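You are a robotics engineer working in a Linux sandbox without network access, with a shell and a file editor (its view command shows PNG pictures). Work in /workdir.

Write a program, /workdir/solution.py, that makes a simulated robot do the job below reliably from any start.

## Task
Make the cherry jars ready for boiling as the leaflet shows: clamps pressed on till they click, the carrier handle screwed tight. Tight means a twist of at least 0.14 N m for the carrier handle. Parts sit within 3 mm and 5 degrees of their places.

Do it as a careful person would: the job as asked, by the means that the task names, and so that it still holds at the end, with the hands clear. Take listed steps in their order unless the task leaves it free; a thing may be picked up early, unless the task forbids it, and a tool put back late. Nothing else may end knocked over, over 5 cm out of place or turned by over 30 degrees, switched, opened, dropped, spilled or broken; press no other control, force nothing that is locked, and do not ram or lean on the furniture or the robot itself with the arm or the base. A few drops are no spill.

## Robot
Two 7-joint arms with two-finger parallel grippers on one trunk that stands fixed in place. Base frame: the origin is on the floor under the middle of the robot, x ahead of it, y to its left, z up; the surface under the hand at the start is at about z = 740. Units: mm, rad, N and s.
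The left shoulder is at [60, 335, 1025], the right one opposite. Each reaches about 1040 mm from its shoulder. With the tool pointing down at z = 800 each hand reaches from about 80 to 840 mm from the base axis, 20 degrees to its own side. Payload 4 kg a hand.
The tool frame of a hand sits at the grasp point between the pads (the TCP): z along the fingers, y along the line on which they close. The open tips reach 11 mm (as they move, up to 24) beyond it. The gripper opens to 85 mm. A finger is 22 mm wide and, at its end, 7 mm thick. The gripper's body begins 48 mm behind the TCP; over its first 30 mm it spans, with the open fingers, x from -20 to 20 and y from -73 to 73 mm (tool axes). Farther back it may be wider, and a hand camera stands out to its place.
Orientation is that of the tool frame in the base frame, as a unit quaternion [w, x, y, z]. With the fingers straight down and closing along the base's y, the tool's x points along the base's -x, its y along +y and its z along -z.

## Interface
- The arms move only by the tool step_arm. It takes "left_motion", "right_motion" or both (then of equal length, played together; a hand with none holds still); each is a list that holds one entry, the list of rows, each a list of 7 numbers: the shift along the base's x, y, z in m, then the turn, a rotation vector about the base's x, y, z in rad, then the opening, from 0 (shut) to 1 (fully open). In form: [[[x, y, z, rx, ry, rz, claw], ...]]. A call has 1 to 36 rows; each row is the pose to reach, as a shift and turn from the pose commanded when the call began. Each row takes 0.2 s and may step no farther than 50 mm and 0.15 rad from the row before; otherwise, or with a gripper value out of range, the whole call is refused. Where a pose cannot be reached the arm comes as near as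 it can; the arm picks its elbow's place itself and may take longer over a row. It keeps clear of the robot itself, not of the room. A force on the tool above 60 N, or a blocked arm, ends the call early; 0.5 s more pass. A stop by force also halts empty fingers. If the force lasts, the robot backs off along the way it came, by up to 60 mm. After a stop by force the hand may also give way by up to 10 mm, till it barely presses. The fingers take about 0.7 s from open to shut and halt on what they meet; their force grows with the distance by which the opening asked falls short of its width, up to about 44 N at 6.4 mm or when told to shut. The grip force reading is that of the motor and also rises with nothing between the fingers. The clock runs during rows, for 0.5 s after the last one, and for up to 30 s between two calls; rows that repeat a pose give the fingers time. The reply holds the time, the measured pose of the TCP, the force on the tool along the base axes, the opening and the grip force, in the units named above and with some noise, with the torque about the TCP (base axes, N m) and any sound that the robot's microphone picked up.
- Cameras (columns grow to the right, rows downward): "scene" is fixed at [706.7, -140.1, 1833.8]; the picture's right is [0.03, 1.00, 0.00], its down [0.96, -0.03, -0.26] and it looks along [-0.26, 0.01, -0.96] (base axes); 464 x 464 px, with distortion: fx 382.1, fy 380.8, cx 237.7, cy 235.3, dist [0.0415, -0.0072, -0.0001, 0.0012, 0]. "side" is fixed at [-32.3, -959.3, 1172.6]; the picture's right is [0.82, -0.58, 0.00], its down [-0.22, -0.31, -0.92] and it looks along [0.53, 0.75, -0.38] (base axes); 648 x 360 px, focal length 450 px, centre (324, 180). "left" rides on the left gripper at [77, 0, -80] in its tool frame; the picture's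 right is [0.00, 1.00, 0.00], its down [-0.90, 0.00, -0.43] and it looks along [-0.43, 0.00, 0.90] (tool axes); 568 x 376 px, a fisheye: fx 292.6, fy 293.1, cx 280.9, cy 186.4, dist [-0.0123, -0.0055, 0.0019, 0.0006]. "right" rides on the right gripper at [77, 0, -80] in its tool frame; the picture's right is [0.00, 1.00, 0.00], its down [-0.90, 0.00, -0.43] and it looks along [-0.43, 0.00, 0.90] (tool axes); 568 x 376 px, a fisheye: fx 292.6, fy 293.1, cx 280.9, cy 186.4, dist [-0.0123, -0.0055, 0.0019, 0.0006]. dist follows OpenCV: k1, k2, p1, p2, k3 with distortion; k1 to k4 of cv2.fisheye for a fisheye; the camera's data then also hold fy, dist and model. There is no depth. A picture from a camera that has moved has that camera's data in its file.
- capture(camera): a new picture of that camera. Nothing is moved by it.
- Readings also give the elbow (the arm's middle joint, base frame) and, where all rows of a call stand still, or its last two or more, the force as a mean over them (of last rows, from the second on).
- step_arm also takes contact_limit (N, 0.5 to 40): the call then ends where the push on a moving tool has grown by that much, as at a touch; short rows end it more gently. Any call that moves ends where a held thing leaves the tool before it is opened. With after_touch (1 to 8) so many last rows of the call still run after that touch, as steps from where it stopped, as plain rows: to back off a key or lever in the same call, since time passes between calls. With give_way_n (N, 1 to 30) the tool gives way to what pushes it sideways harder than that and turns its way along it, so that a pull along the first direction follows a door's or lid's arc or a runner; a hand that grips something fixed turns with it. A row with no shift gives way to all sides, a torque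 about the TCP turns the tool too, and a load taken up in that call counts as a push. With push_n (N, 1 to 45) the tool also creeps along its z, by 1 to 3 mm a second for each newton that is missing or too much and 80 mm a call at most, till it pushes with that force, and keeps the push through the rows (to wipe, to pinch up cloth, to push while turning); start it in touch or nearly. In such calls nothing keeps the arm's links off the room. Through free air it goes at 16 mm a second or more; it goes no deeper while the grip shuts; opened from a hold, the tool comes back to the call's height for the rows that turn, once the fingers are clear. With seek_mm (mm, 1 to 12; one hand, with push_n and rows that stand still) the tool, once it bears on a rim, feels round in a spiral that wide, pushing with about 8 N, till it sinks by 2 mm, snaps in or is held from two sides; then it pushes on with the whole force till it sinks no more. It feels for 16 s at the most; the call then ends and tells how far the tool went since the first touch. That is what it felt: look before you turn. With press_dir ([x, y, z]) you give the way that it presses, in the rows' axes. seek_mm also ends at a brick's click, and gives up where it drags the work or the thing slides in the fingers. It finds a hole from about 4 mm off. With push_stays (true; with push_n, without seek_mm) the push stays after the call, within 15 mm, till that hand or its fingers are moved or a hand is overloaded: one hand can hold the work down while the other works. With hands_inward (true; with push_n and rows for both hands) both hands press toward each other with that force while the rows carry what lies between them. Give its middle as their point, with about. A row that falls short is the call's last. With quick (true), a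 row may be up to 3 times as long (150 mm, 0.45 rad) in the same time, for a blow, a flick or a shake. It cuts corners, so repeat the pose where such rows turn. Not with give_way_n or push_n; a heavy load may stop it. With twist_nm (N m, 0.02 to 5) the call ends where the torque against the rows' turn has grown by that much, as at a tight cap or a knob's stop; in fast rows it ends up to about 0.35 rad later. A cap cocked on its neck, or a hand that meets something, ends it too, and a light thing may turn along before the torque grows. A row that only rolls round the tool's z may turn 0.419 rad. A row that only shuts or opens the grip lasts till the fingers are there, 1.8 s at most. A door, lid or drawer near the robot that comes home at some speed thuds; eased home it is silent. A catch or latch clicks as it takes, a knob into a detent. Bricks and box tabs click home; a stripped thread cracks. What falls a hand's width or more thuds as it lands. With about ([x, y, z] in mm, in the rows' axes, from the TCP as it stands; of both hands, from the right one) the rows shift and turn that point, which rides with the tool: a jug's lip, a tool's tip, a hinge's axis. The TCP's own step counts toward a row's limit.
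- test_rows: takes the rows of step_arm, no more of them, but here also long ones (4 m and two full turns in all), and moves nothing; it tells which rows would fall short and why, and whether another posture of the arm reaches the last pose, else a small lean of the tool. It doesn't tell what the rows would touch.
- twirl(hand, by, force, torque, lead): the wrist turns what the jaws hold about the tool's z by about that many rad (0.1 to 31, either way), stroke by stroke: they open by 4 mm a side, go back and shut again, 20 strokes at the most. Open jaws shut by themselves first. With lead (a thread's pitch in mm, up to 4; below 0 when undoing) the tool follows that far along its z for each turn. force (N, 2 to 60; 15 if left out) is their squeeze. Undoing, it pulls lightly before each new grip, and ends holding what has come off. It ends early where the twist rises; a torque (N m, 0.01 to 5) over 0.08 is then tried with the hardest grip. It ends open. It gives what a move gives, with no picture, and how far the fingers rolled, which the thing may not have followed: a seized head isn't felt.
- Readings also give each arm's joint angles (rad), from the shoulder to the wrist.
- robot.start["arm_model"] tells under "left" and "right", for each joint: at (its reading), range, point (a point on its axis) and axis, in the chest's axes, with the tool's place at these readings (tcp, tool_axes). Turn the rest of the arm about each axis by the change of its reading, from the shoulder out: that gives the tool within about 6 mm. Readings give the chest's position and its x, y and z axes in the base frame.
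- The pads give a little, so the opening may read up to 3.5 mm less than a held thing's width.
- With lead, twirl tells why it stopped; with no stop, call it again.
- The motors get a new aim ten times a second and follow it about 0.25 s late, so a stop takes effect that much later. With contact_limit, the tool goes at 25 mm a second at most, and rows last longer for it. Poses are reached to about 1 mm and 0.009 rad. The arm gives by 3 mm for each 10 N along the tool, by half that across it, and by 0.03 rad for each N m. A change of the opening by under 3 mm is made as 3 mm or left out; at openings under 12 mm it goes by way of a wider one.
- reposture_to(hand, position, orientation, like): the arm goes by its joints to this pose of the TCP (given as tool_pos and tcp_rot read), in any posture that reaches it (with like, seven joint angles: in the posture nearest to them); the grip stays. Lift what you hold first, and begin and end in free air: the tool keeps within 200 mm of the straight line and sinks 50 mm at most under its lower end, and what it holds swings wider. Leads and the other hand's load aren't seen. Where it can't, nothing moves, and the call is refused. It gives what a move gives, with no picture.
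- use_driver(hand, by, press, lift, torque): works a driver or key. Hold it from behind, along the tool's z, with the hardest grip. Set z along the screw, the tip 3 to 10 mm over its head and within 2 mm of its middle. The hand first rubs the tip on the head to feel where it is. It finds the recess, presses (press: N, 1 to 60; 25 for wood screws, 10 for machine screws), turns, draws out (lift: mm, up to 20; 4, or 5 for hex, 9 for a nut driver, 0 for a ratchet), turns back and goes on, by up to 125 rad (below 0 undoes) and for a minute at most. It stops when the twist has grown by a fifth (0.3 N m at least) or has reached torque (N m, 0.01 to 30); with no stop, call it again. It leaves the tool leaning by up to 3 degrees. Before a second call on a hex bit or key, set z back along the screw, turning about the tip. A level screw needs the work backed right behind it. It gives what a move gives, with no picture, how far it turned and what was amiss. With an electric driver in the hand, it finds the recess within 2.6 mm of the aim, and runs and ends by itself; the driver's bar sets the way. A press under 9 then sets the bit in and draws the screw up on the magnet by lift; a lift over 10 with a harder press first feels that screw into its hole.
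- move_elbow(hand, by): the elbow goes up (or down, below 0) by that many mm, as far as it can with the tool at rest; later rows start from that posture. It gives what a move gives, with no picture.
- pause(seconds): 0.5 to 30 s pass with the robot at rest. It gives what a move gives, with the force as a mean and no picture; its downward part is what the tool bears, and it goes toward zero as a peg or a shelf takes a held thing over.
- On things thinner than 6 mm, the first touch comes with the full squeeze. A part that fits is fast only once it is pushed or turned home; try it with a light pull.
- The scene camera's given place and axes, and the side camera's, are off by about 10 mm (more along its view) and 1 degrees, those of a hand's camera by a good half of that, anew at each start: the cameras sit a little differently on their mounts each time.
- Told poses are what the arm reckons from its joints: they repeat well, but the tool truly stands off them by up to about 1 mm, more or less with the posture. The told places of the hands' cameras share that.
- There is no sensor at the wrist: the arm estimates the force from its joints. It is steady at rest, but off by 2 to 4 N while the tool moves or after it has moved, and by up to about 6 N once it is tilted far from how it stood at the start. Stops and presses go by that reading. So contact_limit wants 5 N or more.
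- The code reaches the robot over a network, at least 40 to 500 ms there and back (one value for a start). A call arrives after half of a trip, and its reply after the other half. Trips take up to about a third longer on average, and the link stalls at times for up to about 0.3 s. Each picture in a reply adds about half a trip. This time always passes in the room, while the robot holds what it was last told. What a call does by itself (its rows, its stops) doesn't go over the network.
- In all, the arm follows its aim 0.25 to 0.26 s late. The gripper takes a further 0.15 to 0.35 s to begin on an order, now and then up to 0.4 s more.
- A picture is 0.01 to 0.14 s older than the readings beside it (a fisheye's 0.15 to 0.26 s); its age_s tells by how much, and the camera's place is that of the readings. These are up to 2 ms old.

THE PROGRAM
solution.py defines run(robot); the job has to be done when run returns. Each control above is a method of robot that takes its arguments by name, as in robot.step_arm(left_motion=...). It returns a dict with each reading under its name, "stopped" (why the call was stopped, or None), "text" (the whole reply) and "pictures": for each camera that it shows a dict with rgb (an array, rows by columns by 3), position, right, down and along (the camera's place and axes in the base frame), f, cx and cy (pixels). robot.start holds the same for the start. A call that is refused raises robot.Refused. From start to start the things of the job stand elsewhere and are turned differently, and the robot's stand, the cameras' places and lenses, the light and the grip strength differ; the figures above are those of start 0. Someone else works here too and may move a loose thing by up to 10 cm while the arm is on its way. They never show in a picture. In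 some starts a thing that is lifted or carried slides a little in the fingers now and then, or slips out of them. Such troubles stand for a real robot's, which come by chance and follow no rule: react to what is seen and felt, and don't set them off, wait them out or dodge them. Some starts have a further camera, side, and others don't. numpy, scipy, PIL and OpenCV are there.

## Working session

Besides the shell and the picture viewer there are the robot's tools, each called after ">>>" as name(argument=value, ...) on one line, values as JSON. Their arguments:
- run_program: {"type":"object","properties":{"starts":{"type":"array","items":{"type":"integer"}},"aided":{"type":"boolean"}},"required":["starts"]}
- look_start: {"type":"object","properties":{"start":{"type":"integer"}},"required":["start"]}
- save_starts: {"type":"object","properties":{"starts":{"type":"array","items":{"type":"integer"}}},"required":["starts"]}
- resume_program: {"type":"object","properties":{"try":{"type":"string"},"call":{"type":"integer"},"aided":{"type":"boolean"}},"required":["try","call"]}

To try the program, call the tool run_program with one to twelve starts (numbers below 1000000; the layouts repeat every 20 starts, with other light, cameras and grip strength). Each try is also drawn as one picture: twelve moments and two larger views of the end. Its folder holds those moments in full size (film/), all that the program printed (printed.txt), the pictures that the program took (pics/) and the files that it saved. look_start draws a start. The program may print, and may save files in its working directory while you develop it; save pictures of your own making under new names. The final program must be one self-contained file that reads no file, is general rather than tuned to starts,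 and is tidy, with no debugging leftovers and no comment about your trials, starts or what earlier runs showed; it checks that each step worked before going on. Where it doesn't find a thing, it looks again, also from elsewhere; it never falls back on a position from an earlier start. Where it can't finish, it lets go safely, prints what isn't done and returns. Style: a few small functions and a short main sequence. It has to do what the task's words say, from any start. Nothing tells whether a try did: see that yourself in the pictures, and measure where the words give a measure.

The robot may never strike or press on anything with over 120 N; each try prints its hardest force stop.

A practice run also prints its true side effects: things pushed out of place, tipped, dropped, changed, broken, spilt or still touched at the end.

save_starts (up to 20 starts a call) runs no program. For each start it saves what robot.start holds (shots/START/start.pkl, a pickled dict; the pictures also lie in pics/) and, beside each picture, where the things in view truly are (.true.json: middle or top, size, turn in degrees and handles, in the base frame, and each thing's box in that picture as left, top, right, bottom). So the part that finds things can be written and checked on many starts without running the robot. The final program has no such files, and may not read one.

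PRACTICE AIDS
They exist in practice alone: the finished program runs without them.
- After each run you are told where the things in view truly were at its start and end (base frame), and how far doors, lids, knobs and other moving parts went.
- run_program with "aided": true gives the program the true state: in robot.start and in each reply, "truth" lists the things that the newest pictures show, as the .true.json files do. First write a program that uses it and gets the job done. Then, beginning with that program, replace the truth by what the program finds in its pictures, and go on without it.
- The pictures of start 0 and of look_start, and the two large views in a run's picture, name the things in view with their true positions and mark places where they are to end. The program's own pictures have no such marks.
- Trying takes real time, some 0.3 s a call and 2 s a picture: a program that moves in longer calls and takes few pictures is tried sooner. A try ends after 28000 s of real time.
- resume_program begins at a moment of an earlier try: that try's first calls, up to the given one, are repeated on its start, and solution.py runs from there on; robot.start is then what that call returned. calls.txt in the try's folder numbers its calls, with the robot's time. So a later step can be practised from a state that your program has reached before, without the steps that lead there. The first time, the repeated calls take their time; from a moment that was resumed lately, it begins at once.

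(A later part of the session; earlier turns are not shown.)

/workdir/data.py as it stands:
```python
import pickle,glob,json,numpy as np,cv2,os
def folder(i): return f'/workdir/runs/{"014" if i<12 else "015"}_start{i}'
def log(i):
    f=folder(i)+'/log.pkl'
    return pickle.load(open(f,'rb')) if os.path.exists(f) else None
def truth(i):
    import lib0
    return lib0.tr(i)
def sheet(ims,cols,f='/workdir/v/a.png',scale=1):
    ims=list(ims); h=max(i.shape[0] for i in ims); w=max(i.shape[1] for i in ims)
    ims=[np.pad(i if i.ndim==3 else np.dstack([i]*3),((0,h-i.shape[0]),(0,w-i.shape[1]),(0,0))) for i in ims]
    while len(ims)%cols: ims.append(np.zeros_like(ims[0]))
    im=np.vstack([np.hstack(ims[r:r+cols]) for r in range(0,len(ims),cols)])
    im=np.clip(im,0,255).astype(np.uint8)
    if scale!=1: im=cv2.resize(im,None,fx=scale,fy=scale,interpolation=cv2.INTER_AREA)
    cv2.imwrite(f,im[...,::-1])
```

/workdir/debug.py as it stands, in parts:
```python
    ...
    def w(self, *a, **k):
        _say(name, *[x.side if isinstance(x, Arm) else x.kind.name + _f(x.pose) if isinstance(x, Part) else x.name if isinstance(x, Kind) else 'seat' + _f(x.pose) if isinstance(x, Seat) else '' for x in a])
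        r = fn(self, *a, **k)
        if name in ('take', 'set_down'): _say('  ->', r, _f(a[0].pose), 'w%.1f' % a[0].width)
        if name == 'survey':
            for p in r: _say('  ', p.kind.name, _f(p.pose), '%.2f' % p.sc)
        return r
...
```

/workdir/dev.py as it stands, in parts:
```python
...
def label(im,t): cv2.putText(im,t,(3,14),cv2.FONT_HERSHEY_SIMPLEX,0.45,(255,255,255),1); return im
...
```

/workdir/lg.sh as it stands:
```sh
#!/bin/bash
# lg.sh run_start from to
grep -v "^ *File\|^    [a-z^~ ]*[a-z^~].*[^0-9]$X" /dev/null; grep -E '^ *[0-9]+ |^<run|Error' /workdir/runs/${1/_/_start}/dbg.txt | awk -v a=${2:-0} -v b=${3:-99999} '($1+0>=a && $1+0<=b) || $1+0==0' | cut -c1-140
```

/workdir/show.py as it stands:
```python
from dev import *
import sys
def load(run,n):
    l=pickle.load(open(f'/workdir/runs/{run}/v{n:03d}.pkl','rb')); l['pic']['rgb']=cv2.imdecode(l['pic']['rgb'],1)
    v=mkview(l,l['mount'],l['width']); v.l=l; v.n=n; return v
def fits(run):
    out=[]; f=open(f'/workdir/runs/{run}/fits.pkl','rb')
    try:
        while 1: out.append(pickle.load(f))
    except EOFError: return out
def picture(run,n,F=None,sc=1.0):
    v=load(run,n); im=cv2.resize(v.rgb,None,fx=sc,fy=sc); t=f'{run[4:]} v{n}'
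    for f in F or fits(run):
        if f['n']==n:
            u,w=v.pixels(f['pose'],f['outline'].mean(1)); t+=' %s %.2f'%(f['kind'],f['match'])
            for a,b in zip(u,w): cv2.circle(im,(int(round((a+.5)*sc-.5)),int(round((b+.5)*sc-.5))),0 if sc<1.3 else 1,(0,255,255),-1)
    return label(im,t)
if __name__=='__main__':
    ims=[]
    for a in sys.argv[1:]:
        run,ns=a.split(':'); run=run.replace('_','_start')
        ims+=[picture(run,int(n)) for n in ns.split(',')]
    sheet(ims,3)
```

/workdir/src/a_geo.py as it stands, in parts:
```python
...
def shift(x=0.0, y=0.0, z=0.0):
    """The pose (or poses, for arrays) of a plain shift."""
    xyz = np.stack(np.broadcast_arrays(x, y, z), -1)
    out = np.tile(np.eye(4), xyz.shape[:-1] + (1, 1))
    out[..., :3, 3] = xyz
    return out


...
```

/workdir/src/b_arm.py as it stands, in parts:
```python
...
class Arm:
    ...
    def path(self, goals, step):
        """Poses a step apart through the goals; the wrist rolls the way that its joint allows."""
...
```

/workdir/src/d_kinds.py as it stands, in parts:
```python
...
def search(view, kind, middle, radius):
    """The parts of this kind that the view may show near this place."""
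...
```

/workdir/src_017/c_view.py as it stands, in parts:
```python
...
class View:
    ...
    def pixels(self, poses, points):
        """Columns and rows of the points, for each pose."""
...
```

View /workdir/v/a.png

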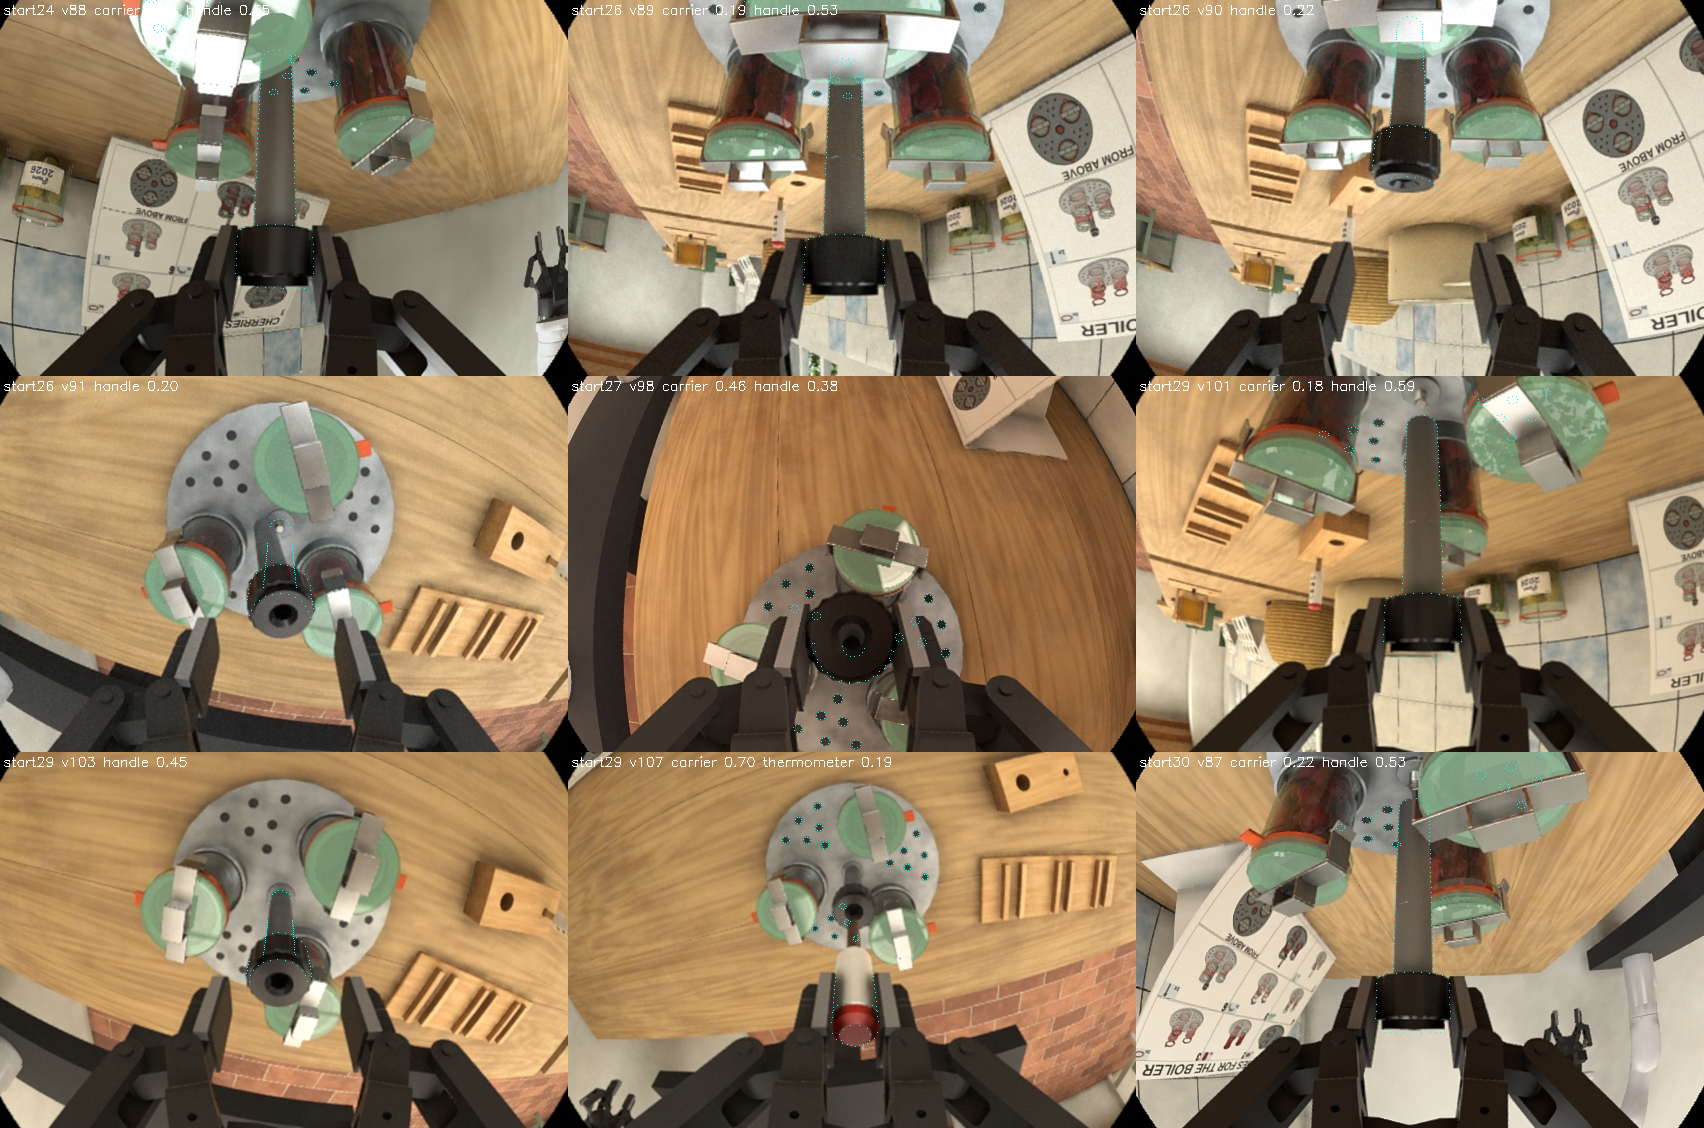

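```bash
cd /workdir; for s in 27 30; do for t in $(grep "SETBACK.*blocked" runs/018_start$s/dbg.txt | awk '{print $1}'); do echo "== $s $t"; awk -v t=$t '$1>=t-14 && $1<=t && $2=="left"' runs/018_start$s/joints.txt | tail -4| cut -c1-130; done; done;  ./lg.sh 018_27 | grep -B5 -A7 "SETBACK.*blocked" | cut -c1-110; echo == 28; ./lg.sh 018_28 440 | cut -c1-120; grep short runs/018_start*/dbg.txt | cut -c6-330
```

```text
== 27 351
 342 left (460.1 -144.9 785.6 y29 t44) [  84.   66.   31.   67.   19.   58. -109.] w39.1 [-0. -0. -0.]
 343 left (459.5 -145.1 836.5 y29 t44) [  84.   62.   31.   67.   19.   62. -106.] w39.1 [-2. -0. -1.]
 346 left (459.6 -145.1 836.2 y29 t44) [  77.   59.   15.   67.   34.   66. -115.] w39.1 [-1. -1.  1.]
 351 left (357.8 199.9 915.7 y-59 t12) [-41.  20. -71. 127.  22.  37.  15.] w39.1 [-3. -1.  0.]
== 27 445
 436 left (460.8 -144.7 786.2 y30 t45) [  84.   67.   30.   66.   20.   59. -110.] w39.1 [-1.  1.  0.]
 437 left (460.7 -144.2 835.9 y30 t45) [  84.   62.   31.   66.   20.   63. -107.] w39.1 [-0.  0. -1.]
 439 left (460.8 -144.3 835.8 y30 t45) [  77.   60.   15.   66.   34.   67. -116.] w39.1 [ 0.  1. -0.]
 445 left (363.0 245.6 933.4 y-74 t7) [-46.  18. -68. 122.  17.  48.  41.] w39.1 [-1.  2.  2.]
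== 30 383
 374 left (474.0 -180.8 787.4 y29 t46) [  78.   70.   21.   54.   28.   68. -112.] w22.0 [ 1. -3.  1.]
 375 left (473.9 -180.4 786.9 y29 t46) [  78.   70.   21.   54.   28.   68. -112.] w39.1 [ 1. -2. -1.]
 377 left (473.4 -180.0 836.8 y29 t46) [  78.   66.   20.   54.   29.   72. -110.] w39.1 [ 0. -2. -1.]
 383 left (352.4 225.2 914.4 y-67 t10) [-46.  20. -72. 127.  21.  40.  28.] w39.1 [ 2. -0. -3.]
== 30 520
 510 left (550.2 -110.1 788.9 y29 t46) [  72.   66.   22.   65.   31.   56. -110.] w22.0 [2. 0. 1.]
 512 left (550.3 -110.0 789.0 y30 t46) [  71.   66.   22.   65.   31.   56. -110.] w39.1 [2. 0. 1.]
 514 left (550.9 -109.7 839.1 y30 t46) [  71.   61.   22.   65.   31.   60. -107.] w39.1 [ 1. -1. -1.]
 520 left (369.7 235.2 933.0 y-68 t9) [-46.  18. -69. 122.  16.  45.  36.] w39.1 [ 0.  1. -1.]
 332 set_down left seat(477.3 -135.0 740.0 y120 t0)
 337   v63 set_down clamp (479.0 -134.0 765.2 y120 t1) m0.31 d [0.4 0.2 0.4] [ 0.3  1.3 -0.2]
 340   -> None (460.2 -145.1 787.7 y29 t44) w22.0
 343 take right clamp(477.3 -135.0 740.0 y-60 t0)  
 351    ! left (357.8 199.9 915.7 y-59 t12) w39.1 [-3. -1.  0.] row 16 (left hand): the arm was blocked (upper
 351 SETBACK the left hand was stopped in row 16 (left hand): the arm was blocked (upper arm on something outs
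 351 let_go
 354 find_again clamp(477.3 -135.0 740.0 y-60 t0)
 362   v64 look clamp (477.8 -134.4 740.0 y-60 t0) m0.57 d [0.5 0.6 0. ] [ 0.   0.  -0.3]
 362 fit clamp(477.8 -134.4 740.0 y-60 t0) seat(513.4 -239.9 818.0 y-22 t0)
 362 take right clamp(477.8 -134.4 740.0 y-60 t0)  
 366   v65 look clamp (478.1 -134.1 740.0 y-60 t0) m0.47 d [0.3 0.3 0. ] [0.  0.  0.1]
 368   v66 look clamp (478.1 -134.3 740.0 y-60 t0) m0.45 d [ 0.  -0.3  0. ] [ 0.   0.  -0.1]
--
 426 set_down left seat(477.3 -135.0 740.0 y120 t0)
 431   v74 set_down clamp (477.4 -134.9 765.2 y120 t0) m0.27 d [-0.2  0.3 -0.3] [ 0.1  0.1 -0.3]
 434   -> None (460.8 -144.9 787.1 y30 t45) w22.0
 437 take right clamp(477.3 -135.0 740.0 y-60 t0)  
 445    ! left (363.0 245.6 933.4 y-74 t7) w39.1 [-1.  2.  2.] row 20 (left hand): the arm was blocked (upper 
 445 SETBACK the left hand was stopped in row 20 (left hand): the arm was blocked (upper arm on something outs
 445 let_go
 448 find_again clamp(477.3 -135.0 740.0 y-60 t0)
 456   v75 look clamp (477.6 -135.0 740.0 y-61 t0) m0.58 d [ 0.3 -0.   0. ] [ 0.   0.  -0.5]
 456 fit clamp(477.6 -135.0 740.0 y-61 t0) seat(425.1 -307.6 818.0 y-22 t0)
 456 take right clamp(477.6 -135.0 740.0 y-61 t0)  
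 462   v76 look clamp (477.4 -134.7 740.0 y-61 t0) m0.48 d [-0.2  0.3  0. ] [ 0.   0.  -0.3]
 464   v77 look clamp (477.7 -135.3 740.0 y-61 t0) m0.42 d [ 0.3 -0.6  0. ] [0.  0.  0.3]
== 28
   0 survey  
 454    clamp (133.9 -629.1 747.0 y-90 t90) 0.20
 454 fit clamp(133.9 -629.1 747.0 y-90 t90) seat(784.7 -306.3 818.0 y-112 t0)
 454 SETBACK there is no way to take the clamp to its place
 454 let_go
 458 find_again clamp(133.9 -629.1 747.0 y-90 t90)
 463   v84 look clamp (133.5 -625.9 747.0 y-87 t90) m0.19 d [-0.4  2.2  0. ] [ 0.  -0.   2.4]
 463   v84 look clamp (86.4 -545.3 747.0 y89 t90) m0.29 d [ 0. -0.  0.] [ 0. -0.  0.]
 463 fit clamp(86.4 -545.3 747.0 y89 t90) seat(784.7 -306.3 818.0 y-112 t0)
 463 take right clamp(86.4 -545.3 747.0 y89 t90)  
 467   v85 look clamp (84.6 -547.7 747.0 y85 t90) m0.10 d [-1.9 -3.9  0. ] [-0.   0.  -3.8]
 467 SETBACK the clamp is not where it was
 467 let_go
 470 find_again clamp(86.4 -545.3 747.0 y89 t90)
 474   v86 look clamp (79.7 -546.5 747.0 y88 t90) m0.15 d [-6.7 -1.6  0. ] [-0.   0.  -0.9]
 474   v86 look clamp (182.5 -639.3 747.0 y-90 t90) m0.32 d [ 0.  -0.7  0. ] [ 0.   0.  -0.1]
 474 fit clamp(182.5 -639.3 747.0 y-90 t90) seat(784.7 -306.3 818.0 y-112 t0)
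 474 take right clamp(182.5 -639.3 747.0 y-90 t90)  
 478   v87 look clamp (191.8 -638.7 747.0 y-90 t90) m0.37 d [9.3 0.5 0. ] [0.  0.  0.5]
 478   v87 look clamp (172.1 -721.9 747.0 y-90 t90) m0.41 d [-0. -0.  0.] [0.  0.  0.1]
 480   v88 look clamp (194.4 -638.5 747.0 y-90 t90) m0.27 d [2.6 0.3 0. ] [ 0.  -0.  -0.3]
 480   v88 look clamp (211.7 -730.3 747.0 y-89 t90) m0.33 d [ 0. -0.  0.] [-0.  -0.   0.1]
 480   -> False (158.3 -638.0 799.3 y0 t20) w38.9
 480 take right clamp(211.7 -730.3 747.0 y-89 t90)  
 483   v89 look clamp (216.0 -729.3 747.0 y-90 t90) m0.29 d [4.3 1.2 0. ] [ 0.   0.  -0.5]
 483   v89 look clamp (196.3 -697.5 747.0 y-90 t90) m0.42 d [ 0. -0.  0.] [ 0.  0. -0.]
 483   -> False (177.7 -731.0 818.1 y1 t20) w39.1
 483 take right clamp(196.3 -697.5 747.0 y-90 t90)  
 486   v90 look clamp (203.1 -688.9 747.0 y-90 t90) m0.38 d [6.8 8.6 0. ] [ 0.  -0.   0.1]
 486   v90 look clamp (163.5 -689.2 747.0 y-90 t90) m0.38 d [0.  0.2 0. ] [ 0.  0. -0.]
 486   -> False (162.8 -697.5 818.1 y0 t20) w39.1
 486 take right clamp(203.1 -688.9 747.0 y-90 t90)  
 489   v91 look clamp (209.1 -681.5 747.0 y-90 t90) m0.38 d [5.9 7.5 0. ] [ 0.   0.  -0.3]
 489   v91 look clamp (169.6 -641.5 747.0 y-90 t90) m0.39 d [ 0. -0.  0.] [ 0. -0. -0.]
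 491   v92 look clamp (208.4 -684.5 747.0 y-90 t90) m0.30 d [-0.6 -3.1  0. ] [-0.   0.   0.2]
 491   -> False (175.4 -681.0 800.1 y-0 t20) w39.1
 491 take right clamp(208.4 -684.5 747.0 y-90 t90)  
 494   v93 look clamp (214.0 -677.8 747.0 y-90 t90) m0.39 d [5.6 6.7 0. ] [-0. -0. -0.]
 494   v93 look clamp (174.4 -598.6 747.0 y-90 t90) m0.38 d [ 0. -0.  0.] [ 0. -0. -0.]
 495   v94 look clamp (213.3 -680.9 747.0 y-90 t90) m0.32 d [-0.7 -3.   0. ] [-0.  -0.  -0.2]
 495   v94 look clamp (196.1 -600.9 747.0 y-90 t90) m0.36 d [-0.  -0.1  0. ] [-0.   0.   0.1]
 495   -> False (181.0 -678.1 800.1 y0 t20) w38.9
 495 take right clamp(213.3 -680.9 747.0 y-90 t90)  
 498   v95 look clamp (218.4 -676.3 747.0 y-90 t90) m0.30 d [5.1 4.6 0. ] [ 0.  -0.   0.1]
 498   v95 look clamp (218.5 -714.8 747.0 y-90 t90) m0.38 d [0. 0. 0.] [ 0. -0. -0.]
 498   -> False (180.0 -680.8 817.7 y-0 t20) w38.9
 498 take right clamp(218.5 -714.8 747.0 y-90 t90)  
 501   v96 look clamp (223.0 -716.2 747.0 y-90 t90) m0.31 d [ 4.4 -1.3  0. ] [-0.  -0.  -0.2]
 501   v96 look clamp (203.0 -787.8 747.0 y-91 t90) m0.41 d [0. 0. 0.] [-0. -0.  0.]
 501   -> False (185.3 -714.7 817.9 y-0 t20) w39.1
 501 take right clamp(203.0 -787.8 747.0 y-91 t90)  
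 504   v97 look clamp (209.5 -791.2 747.0 y-90 t90) m0.36 d [ 6.5 -3.7  0. ] [-0.  -0.   0.7]
 504   v97 look clamp (141.7 -728.1 747.0 y90 t90) m0.29 d [-0.  0.  0.] [ 0. -0. -0.]
 506   v98 look clamp (209.5 -791.3 747.0 y-90 t90) m0.29 d [ 0.  -0.1  0. ] [ 0. -0.  0.]
 506   v98 look clamp (192.9 -702.6 747.0 y-91 t90) m0.32 d [ 0.  -0.1  0. ] [-0.  -0.  -0.1]
 510 SETBACK the fingers did not close on the clamp
 510 let_go
 513 find_again clamp(209.5 -791.3 747.0 y-90 t90)
 514   v99 look clamp (207.3 -796.0 747.0 y-89 t90) m0.13 d [-2.2 -4.9  0. ] [-0.  -0.   0.4]
 514   v99 look clamp (214.7 -946.1 747.0 y90 t90) m0.31 d [ 0.  -0.1  0. ] [-0.  -0.  -0.1]
 514 fit clamp(214.7 -946.1 747.0 y90 t90) seat(784.7 -306.3 818.0 y-112 t0)
 514 take right clamp(214.7 -946.1 747.0 y90 t90)  
 522   v100 look clamp (213.0 -936.6 747.0 y90 t90) m0.27 d [-1.7  9.3  0. ] [ 0.  -0.  -0.4]
 522   v100 look clamp (189.3 -1101.9 747.0 y90 t90) m0.37 d [ 0. -0.  0.] [ 0. -0. -0.]
 522   -> False (251.4 -946.2 815.4 y180 t0) w39.6
 522 take right clamp(189.3 -1101.9 747.0 y90 t90)  
 529   v101 look clamp (184.9 -1100.2 747.0 y90 t90) m0.13 d [-4.3  1.8  0. ] [0.  0.  0.2]
 529   v101 look clamp (143.3 -1187.0 747.0 y90 t90) m0.35 d [ 0. -0.  0.] [-0.  0. -0.]
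 529   -> False (218.9 -1094.7 818.4 y-90 t20) w31.5
 529 SETBACK there is no way to take the clamp to its place
 529 SETBACK nothing helped with the clamp
 529 Traceback (most recent call last):
<run_path>.Setback: nothing helped with the clamp
 529 cpu 51.585634183
018_start28/dbg.txt:   6    short right (300.0 -540.0 930.0 y90 t0) (299.7 -540.0 930.1 y90 t0) ang0 [ 92. -14. 129. 120.  14.  51. 119.] [382.  -0.  51. 311.] ["right joints allow a turn about the tool's z of: [5.411, -2.269]"]
018_start28/dbg.txt:  24    short right (400.0 -560.0 1030.0 y90 t10) (399.9 -559.9 1030.1 y90 t10) ang0 [103. -25. 129.  88.  11.  80. 115.] [538.   8.  80. 311.] ["right joints allow a turn about the tool's z of: [5.236, -1.92]"]
018_start28/dbg.txt:  30    short right (600.0 -490.0 1030.0 y90 t10) (599.5 -490.1 1029.3 y90 t10) ang0 [142. -42. 147.  55.  12.  91. 101.] [657.   9.  91. 291.] ["right joints allow a turn about the tool's z of: [4.887, -1.571]"]
018_start28/dbg.txt:  34    short right (440.0 -330.0 1030.0 y90 t10) (439.9 -329.5 1030.0 y90 t10) ang0 [137. -14. 140.  98.  -1.  72.  94.] [493.  10.  73. 281.] ["right joints allow a turn about the tool's z of: [4.712, -2.618]"]
018_start28/dbg.txt:  37    short right (670.0 -230.0 1030.0 y90 t10) (669.3 -229.8 1030.1 y90 t10) ang0 [168. -49. 138.  44.  21.  92.  73.] [686.  10.  92. 265.] ["right joints allow a turn about the tool's z of: [4.363, -1.92]"]
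018_start28/dbg.txt:  41    short right (480.0 -40.0 1030.0 y90 t10) (479.4 -39.8 1030.6 y90 t10) ang0 [174. -34. 122.  80.  22.  74.  40.] [575.   9.  72. 243.] ["right joints allow a turn about the tool's z of: [3.665, -2.967]"]
018_start28/dbg.txt:  46    short right (757.9 -170.6 874.9 y130 t30) (558.9 -77.7 995.8 y101 t1) ang41 [175. -61.  91.  65.  63. 102.  38.] [672. -32.  67. 274.] ['right hand out of reach, approached as far as the arm can: row 4 (row 4: joint 1 at its end (1 is at the shoulder); short by 30.0 mm and 0.105 rad)', "right joi
018_start28/dbg.txt: 318    short right (715.8 -220.9 900.3 y68 t1) (715.2 -220.9 896.9 y68 t1) ang0 [  2.  58. -22.  42.  18.  81.  51.] [687.   0.  81. 238.] ["right joints allow a turn about the tool's z of: [4.189, -2.269]"]
018_start28/dbg.txt: 418    short right (783.5 -304.6 916.5 y-22 t16) (780.8 -305.6 888.0 y-22 t15) ang2 [  3.  56.  -6.  48.  13.  63. -33.] [674.  -9.  65. 149.] ["right joints allow a turn about the tool's z of: [2.793, -3.84]"]
```

```bash
cd /workdir; ls runs/018_start27/film | head -20; python - <<'E'
import numpy as np,glob,re
# largest leftward offset of the left elbow seen in each run
for f in sorted(glob.glob('/workdir/runs/018_*/joints.txt')):
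    out=[]
    for l in open(f):
        if ' left ' in l:
            q=np.radians([float(x) for x in re.search(r'\[(.*?)\]',l).group(1).split()]); out.append((round(-420*np.sin(q[1])*np.sin(q[0])),l.split()[0],l[l.index('('):l.index(')')+1]))
    print(f[-22:-11],sorted(out,reverse=True)[:3])
E
```

```text
00_0s.png
01_29s.png
02_71s.png
03_94s.png
04_137s.png
05_171s.png
06_238s.png
07_301s.png
08_420s.png
09_524s.png
10_756s.png
11_799s.png
018_start24 [(27, '0', '(494.7 224.0 1013.5 y-180 t0)'), (10, '24', '(314.9 330.1 885.2 y-90 t0)'), (6, '64', '(315.0 330.0 885.2 y-90 t0)')]
018_start25 [(-3, '26', '(314.5 330.0 885.4 y-90 t0)'), (-6, '117', '(315.2 330.1 885.1 y-90 t0)'), (-9, '154', '(314.9 330.2 885.5 y-90 t0)')]
018_start26 [(41, '488', '(614.3 -46.6 789.0 y-90 t45)'), (40, '485', '(613.7 -46.2 812.4 y-90 t45)'), (34, '490', '(614.0 -46.4 787.6 y-90 t45)')]
018_start27 [(95, '354', '(403.3 185.7 966.2 y-59 t12)'), (94, '352', '(357.7 199.6 915.7 y-59 t12)'), (94, '351', '(357.8 199.9 915.7 y-59 t12)')]
018_start28 [(5, '350', '(315.1 330.0 884.9 y-90 t0)'), (5, '22', '(314.7 329.4 885.6 y-90 t0)'), (3, '438', '(314.6 330.2 884.6 y-90 t0)')]
018_start29 [(42, '483', '(543.3 -13.2 787.4 y-120 t45)'), (42, '482', '(543.3 -13.2 789.4 y-120 t45)'), (42, '480', '(543.3 -13.0 797.7 y-120 t45)')]
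018_start30 [(103, '386', '(399.8 214.0 966.2 y-67 t10)'), (103, '384', '(352.1 225.4 914.5 y-67 t10)'), (103, '383', '(352.4 225.2 914.4 y-67 t10)')]
018_start34 [(98, '0', '(475.5 263.3 1044.8 y180 t0)'), (15, '6', '(475.5 263.2 1044.9 y180 t0)'), (2, '345', '(314.5 330.5 884.6 y-90 t0)')]
```

View /workdir/runs/018_start27/film.png

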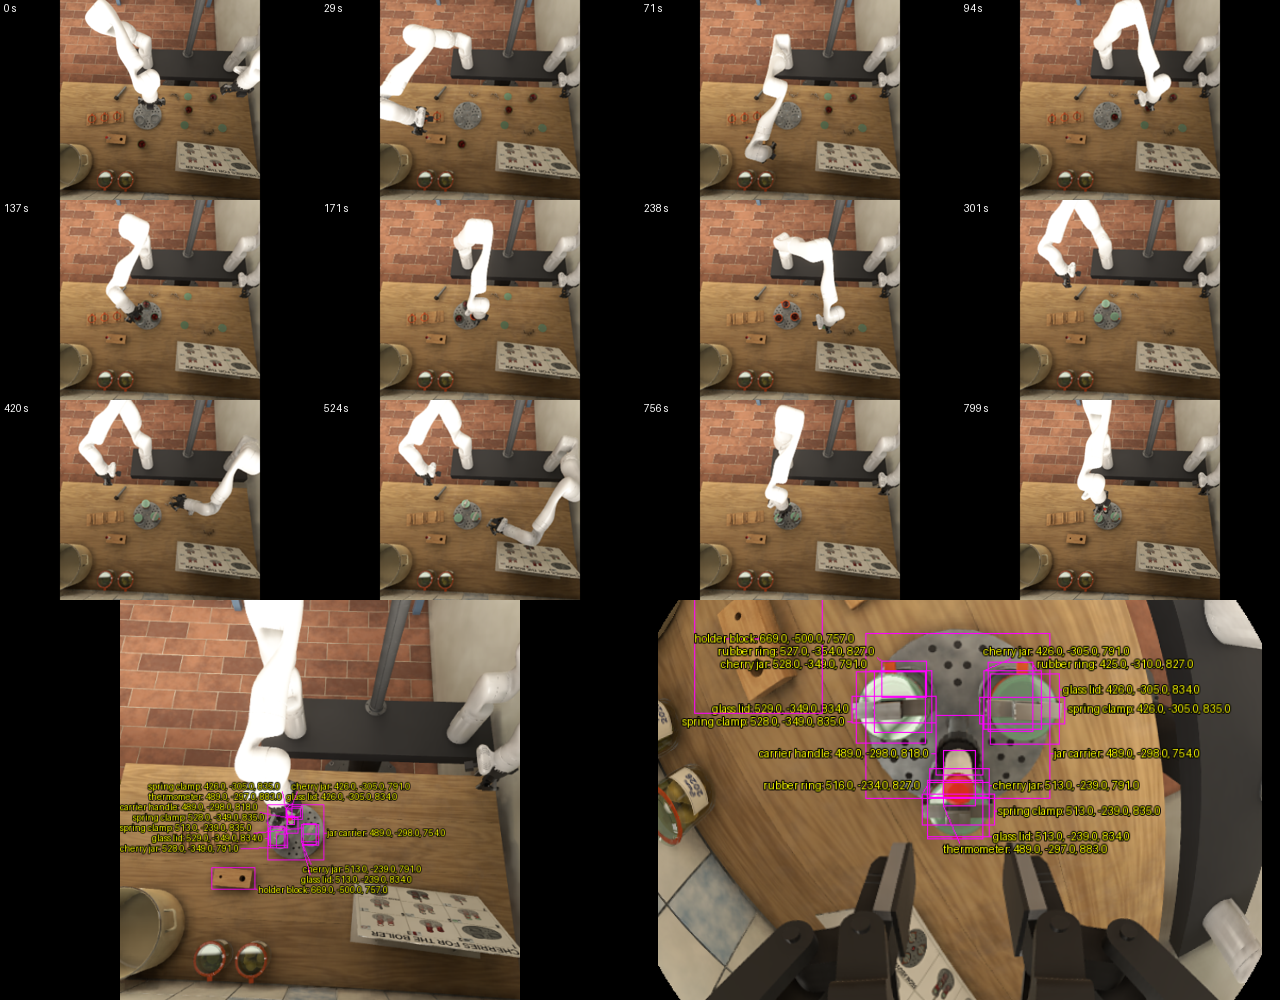

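```bash
cd /workdir; head -8 runs/018_start28/joints.txt | grep right | cut -c1-120; ./lg.sh 018_28 400 456 | grep -v "^   0" | cut -c1-125 | head -24; for s in 24 27 28 29; do for t in $(grep "press_home" runs/018_start$s/dbg.txt | awk '{print $1}' | head -2); do echo "== $s $t"; awk -v t=$t '$1>=t && $1<=t+9 && $2=="right"' runs/018_start$s/joints.txt | head -4| sed 's/\[[^]]*\]//' | cut -c1-130; done; done; ./lg.sh 018_28 | grep -B5 "ring does not" | cut -c1-110;  ./lg.sh 018_29 | grep -B5 "met something" | cut -c1-110; ./lg.sh 018_27 | grep -B3 -A5 "clamp is not" | cut -c1-110
```

```text
   0 right (424.5 -339.4 1061.8 y180 t0) [119. -39.  78.  97.  38.  92. 138.] w85.1 [0. 0. 0.]
   2 right (424.4 -339.5 1061.8 y-180 t0) [119. -16. 108.  97.  16.  79. 166.] w85.1 [ 0.  0. -0.]
   6 right (299.7 -540.0 930.1 y90 t0) [ 92. -14. 129. 120.  14.  51. 119.] w85.1 [-1. -1. -0.]
 400   v73 look clamp (644.5 -99.4 740.0 y30 t0) m0.47 d [-0.2 -0.1  0. ] [0.  0.  0.2]
 404   -> True (641.5 -94.8 790.1 y-60 t15) w22.1
 404 set_down right seat(785.4 -307.9 818.0 y68 t0)
 408   v74 look carrier (725.6 -281.8 740.0 y-112 t0) m0.56 d [-0.7  1.7  0. ] [ 0.   0.  -0.1]
 408   v74 set_down clamp (784.7 -307.0 858.7 y68 t0) m0.32 d [-1.3 -0.5  1.3] [ 0.4  0.1 -0.1]
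 412   -> None (780.7 -305.1 868.2 y-22 t15) w22.1
 412 press_home
 415    ! right (783.5 -304.7 866.5 y-22 t16) w22.1 [-11.  -1.  32.] None heard: snap
 418 SETBACK the right arm did not get there
 418    short right (783.5 -304.6 916.5 y-22 t16) (780.8 -305.6 888.0 y-22 t15) ang2 [  3.  56.  -6.  48.  13.  63. -33.] [67
 418 let_go
 421 find_again clamp(784.7 -306.3 818.0 y68 t0)
 423   v75 look clamp (783.8 -308.6 818.0 y68 t0) m0.20 d [-0.9 -2.2 -0. ] [0.  0.  0.1]
 423 SETBACK the clamp is not where it was
 423 survey  
 454    clamp (133.9 -629.1 747.0 y-90 t90) 0.20
 454 fit clamp(133.9 -629.1 747.0 y-90 t90) seat(784.7 -306.3 818.0 y-112 t0)
 454 SETBACK there is no way to take the clamp to its place
 454 let_go
<run_path>.Setback: nothing helped with the clamp
== 24 410
 410 right (458.2 -163.3 867.4 y119 t0)  w21.9 [-0. -5.  1.]
 413 right (458.9 -163.8 865.5 y119 t0)  w21.9 [ 0. -3.  4.]
 414 right (458.3 -163.3 865.7 y119 t0)  w38.9 [ 0. -2.  0.]
 416 right (458.7 -163.7 915.4 y119 t0)  w38.9 [ 1. -3. -1.]
== 24 476
 476 right (458.7 -274.5 867.6 y119 t0)  w21.9 [ 1. -2.  4.]
 478 right (458.9 -274.5 865.3 y119 t0)  w21.9 [-0. -3.  3.]
 480 right (458.5 -274.4 864.9 y119 t0)  w38.9 [ 0. -3. -0.]
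 481 right (458.1 -274.3 915.3 y119 t0)  w38.9 [ 1. -2. -0.]
== 27 380
 380 right (513.1 -238.6 867.3 y68 t0)  w22.0 [1. 1. 0.]
 382 right (513.7 -238.5 865.4 y68 t0)  w22.0 [0. 0. 4.]
 384 right (513.8 -238.5 865.0 y68 t0)  w39.1 [1. 1. 0.]
 385 right (513.2 -238.6 914.9 y68 t0)  w39.1 [ 0. -1.  1.]
== 27 475
 475 right (425.5 -307.5 867.2 y68 t0)  w22.0 [-2. -1.  3.]
 478 right (425.8 -307.6 865.1 y68 t0)  w22.0 [-2.  0.  3.]
 479 right (425.8 -307.7 865.0 y68 t0)  w39.1 [-2.  0.  1.]
 480 right (425.2 -307.8 914.6 y68 t0)  w39.1 [ 0.  1. -0.]
== 28 412
 412 right (780.7 -305.1 868.2 y-22 t15)  w22.1 [-2.  0. -1.]
 415 right (783.5 -304.7 866.5 y-22 t16)  w22.1 [-11.  -1.  32.]
 417 right (783.4 -304.5 866.5 y-22 t16)  w39.1 [-2.  0.  0.]
 418 right (780.8 -305.6 888.0 y-22 t15)  w39.1 [-0. -1. -0.]
== 29 426
 426 right (563.3 -124.4 867.5 y91 t1)  w22.1 [ 1. -1.  4.]
 429 right (563.6 -124.3 866.2 y91 t1)  w22.1 [-1. -1.  4.]
 430 right (563.6 -124.2 864.8 y91 t1)  w38.9 [-0. -0.  1.]
 431 right (562.7 -124.6 915.5 y91 t1)  w38.9 [2. 0. 1.]
== 29 508
 508 right (510.6 -221.7 867.8 y91 t1)  w22.1 [ 1. -1.  3.]
 511 right (511.1 -222.1 865.7 y92 t1)  w22.1 [-1.  0.  4.]
 512 right (510.4 -221.8 864.9 y91 t1)  w38.9 [-1.  1.  1.]
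 514 right (510.7 -221.9 915.5 y91 t1)  w38.9 [ 0.  0. -1.]
 164   v30 look carrier (724.3 -283.0 740.0 y-112 t0) m0.18 d [-3.4  0.6  0. ] [ 0.   0.  -0.1]
 164   v30 set_down ring (785.8 -307.8 856.0 y-22 t1) m0.55 d [-0.4 -0.3 -2.4] [-0.2  1.2 -0.1]
 168   -> None (821.3 -321.8 840.1 y158 t25) w9.7
 170   v31 look carrier (727.5 -283.0 740.0 y-112 t0) m0.17 d [-0.2  0.6  0. ] [ 0.   0.  -0.2]
 170   v31 check ring (787.6 -308.1 831.4 y-22 t7) m0.70 d [0.8 0.3 5.4] [-0.4  6.9  0.1]
 170 SETBACK the ring does not sit in its place
--
 247   v45 set_down ring (675.9 -323.0 854.8 y159 t1) m0.65 d [-0.1  0.  -1.9] [ 0.1  1.  -0.1]
 250    ! right (636.7 -306.5 842.2 y-23 t0) w9.9 [-2.  1.  0.] row 7 (right hand): touch; the commanded pose 
 250   -> None (636.7 -306.5 842.2 y-23 t0) w9.9
 253   v46 look carrier (726.2 -282.3 740.0 y-112 t0) m0.62 d [1.3 0.5 0. ] [0.  0.  0.3]
 253   v46 check ring (675.3 -322.4 829.6 y158 t3) m0.83 d [ 0.6 -0.2  3.6] [-2.   2.5  0. ]
 253 SETBACK the ring does not sit in its place
 524   -> False (700.6 304.6 815.2 y-128 t0) w39.3
 524 take left clamp(662.9 248.9 747.0 y143 t90)  
 527   v83 look clamp (662.6 248.6 747.0 y143 t90) m0.66 d [-0.3 -0.3  0. ] [ 0.  -0.  -0.2]
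 528   v84 look clamp (663.4 249.2 747.0 y143 t90) m0.72 d [0.8 0.7 0. ] [ 0.  -0.   0.2]
 530    ! left (685.2 278.0 776.5 y-127 t0) w39.3 [0. 0. 1.] row 7 (left hand): touch; the commanded pose now 
 530 SETBACK the fingers met something on their way to the clamp
 530 take right clamp(543.3 -135.0 740.0 y-30 t0)  
 539   v86 look clamp (542.3 -134.8 740.0 y-30 t0) m0.44 d [-1.   0.2  0. ] [ 0.   0.  -0.4]
 540   v87 look clamp (543.2 -135.7 740.0 y-30 t0) m0.38 d [ 0.9 -0.9  0. ] [0.  0.  0.4]
 540 SETBACK the clamp is not where it was
 540 let_go
 544 find_again clamp(542.3 -134.8 740.0 y-30 t0)
 546   v88 look clamp (541.9 -134.8 740.0 y-30 t0) m0.53 d [-0.4 -0.   0. ] [0.  0.  0.1]
 546 fit clamp(541.9 -134.8 740.0 y-30 t0) seat(527.9 -349.4 818.0 y-22 t0)
 546 take right clamp(541.9 -134.8 740.0 y-30 t0)  
```

```bash
cd /workdir; cat dev.py | head -50; cat > zoom.py <<'E'
from show import *
def crop(run,n,pt,half=70,sc=3,over=True):
    run=run.replace('_','_start'); v=load(run,n); u,w=v.pixels(shift(),np.array([pt],float)); u,w=int(u[0]),int(w[0])
    im=picture(run,n,sc=sc) if over else cv2.resize(v.rgb,None,fx=sc,fy=sc,interpolation=cv2.INTER_CUBIC)
    im=np.pad(im,((half*sc,)*2,(half*sc,)*2,(0,0)))
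    return label(np.ascontiguousarray(im[w*sc:(w+2*half)*sc,u*sc:(u+2*half)*sc]),f'{run[9:]} v{n}')
E
cat > /tmp/z.py <<'E'
import sys; sys.path.insert(0,'/workdir')
from zoom import *
ims=[crop('018_25',19,(475,5,768),over=False),crop('018_25',22,(475,5,768),over=False),crop('018_25',27,(475,5,768),over=False),crop('018_27',87,(543,-135,765)),
crop('018_28',75,(786,-308,840)),crop('018_29',103,(565,-189,860)),crop('018_29',107,(565,-189,975)),crop('018_27',98,(488,-299,900))]
sheet(ims,4)
E
python /tmp/z.py
```

```text
from data import *
import types
src=''.join(open(f).read() for f in sorted(glob.glob('/workdir/src/[a-d]_*.py')))
exec(src)
MOUNTS=pickle.load(open('/workdir/mounts.pkl','rb'))
M2=pickle.load(open("/workdir/mounts2.pkl","rb"))
def holemount(i): return M2[i]
def oldmount(i):
    m=MOUNTS[i,'right'].copy(); m[3:]=np.degrees(m[3:]); return nudge(m)
def mkview(l,mount,width=85.,fingers=False):
    a=types.SimpleNamespace(pose=l['pose'],width=l.get('width',width),mount=mount,side=l['side'])
    v=View(a,l['pic'],fingers); v.rgb=l['pic']['rgb']; return v
def draw(v,outline,pose,half=80,sc=3,col=(0,255,255),centre=None):
    u,w=v.pixels(pose,outline.mean(1))
    c=np.array([(u.min()+u.max())/2,(w.min()+w.max())/2] if centre is None else centre).round().astype(int)
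    M=np.array([[sc,0,(half-c[0])*sc],[0,sc,(half-c[1])*sc]],float)
    im=cv2.warpAffine(v.rgb,M,(int(2*half*sc),)*2,flags=cv2.INTER_CUBIC)
    for a,b in zip(u,w): cv2.circle(im,(int(round((a-c[0]+half)*sc)),int(round((b-c[1]+half)*sc))),1,col,-1)
    return im
def label(im,t): cv2.putText(im,t,(3,14),cv2.FONT_HERSHEY_SIMPLEX,0.45,(255,255,255),1); return im
def views(tags,side='right',starts=range(20)):
    for i in starts:
        for l in log(i) or []:
            if l['side']==side and l['tag'] in tags: yield i,l,mkview(l,holemount(i))
def face(v,p): return shift(*p)@turn('z',heading(v.eye-p))
def tune(shape,p,items,spread,keys=None,rounds=3,rng=1.5):
    for it in range(rounds):
        F=shape(**p); fit=[v.fit(F,g,spread) for v,g in items]
        D=np.array([(inv(g)@f[0])[:3,3] for (v,g),f in zip(items,fit)])
        print(p,D.mean(0).round(2),D.std(0).round(2),np.percentile([f[1] for f in fit],[0,10,50,100]).round(2))
        if it==rounds-1: break
        poses=[f[0]@shift(*-D.mean(0)) for f in fit]
        for k in list(keys or p)*2:
            c=p[k]+np.linspace(-rng,rng,13)
            sc=[]
            for x in c:
                F=shape(**{**p,k:x}); sc.append(sum(v.match(v.edges,F,q[None])[0] for (v,g),q in zip(items,poses)))
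            p[k]=round(float(c[np.argmax(sc)]),2)
    return p,fit
def slim(v):
    v.colours=None; v.all_edges=None; v.clear=None; return v
def nearest(l,name): return min((t for t in l['truth'] if t['name']==name),key=lambda t:np.hypot(*(t['centre'][:2]-l['pose'][:2,3])))
```

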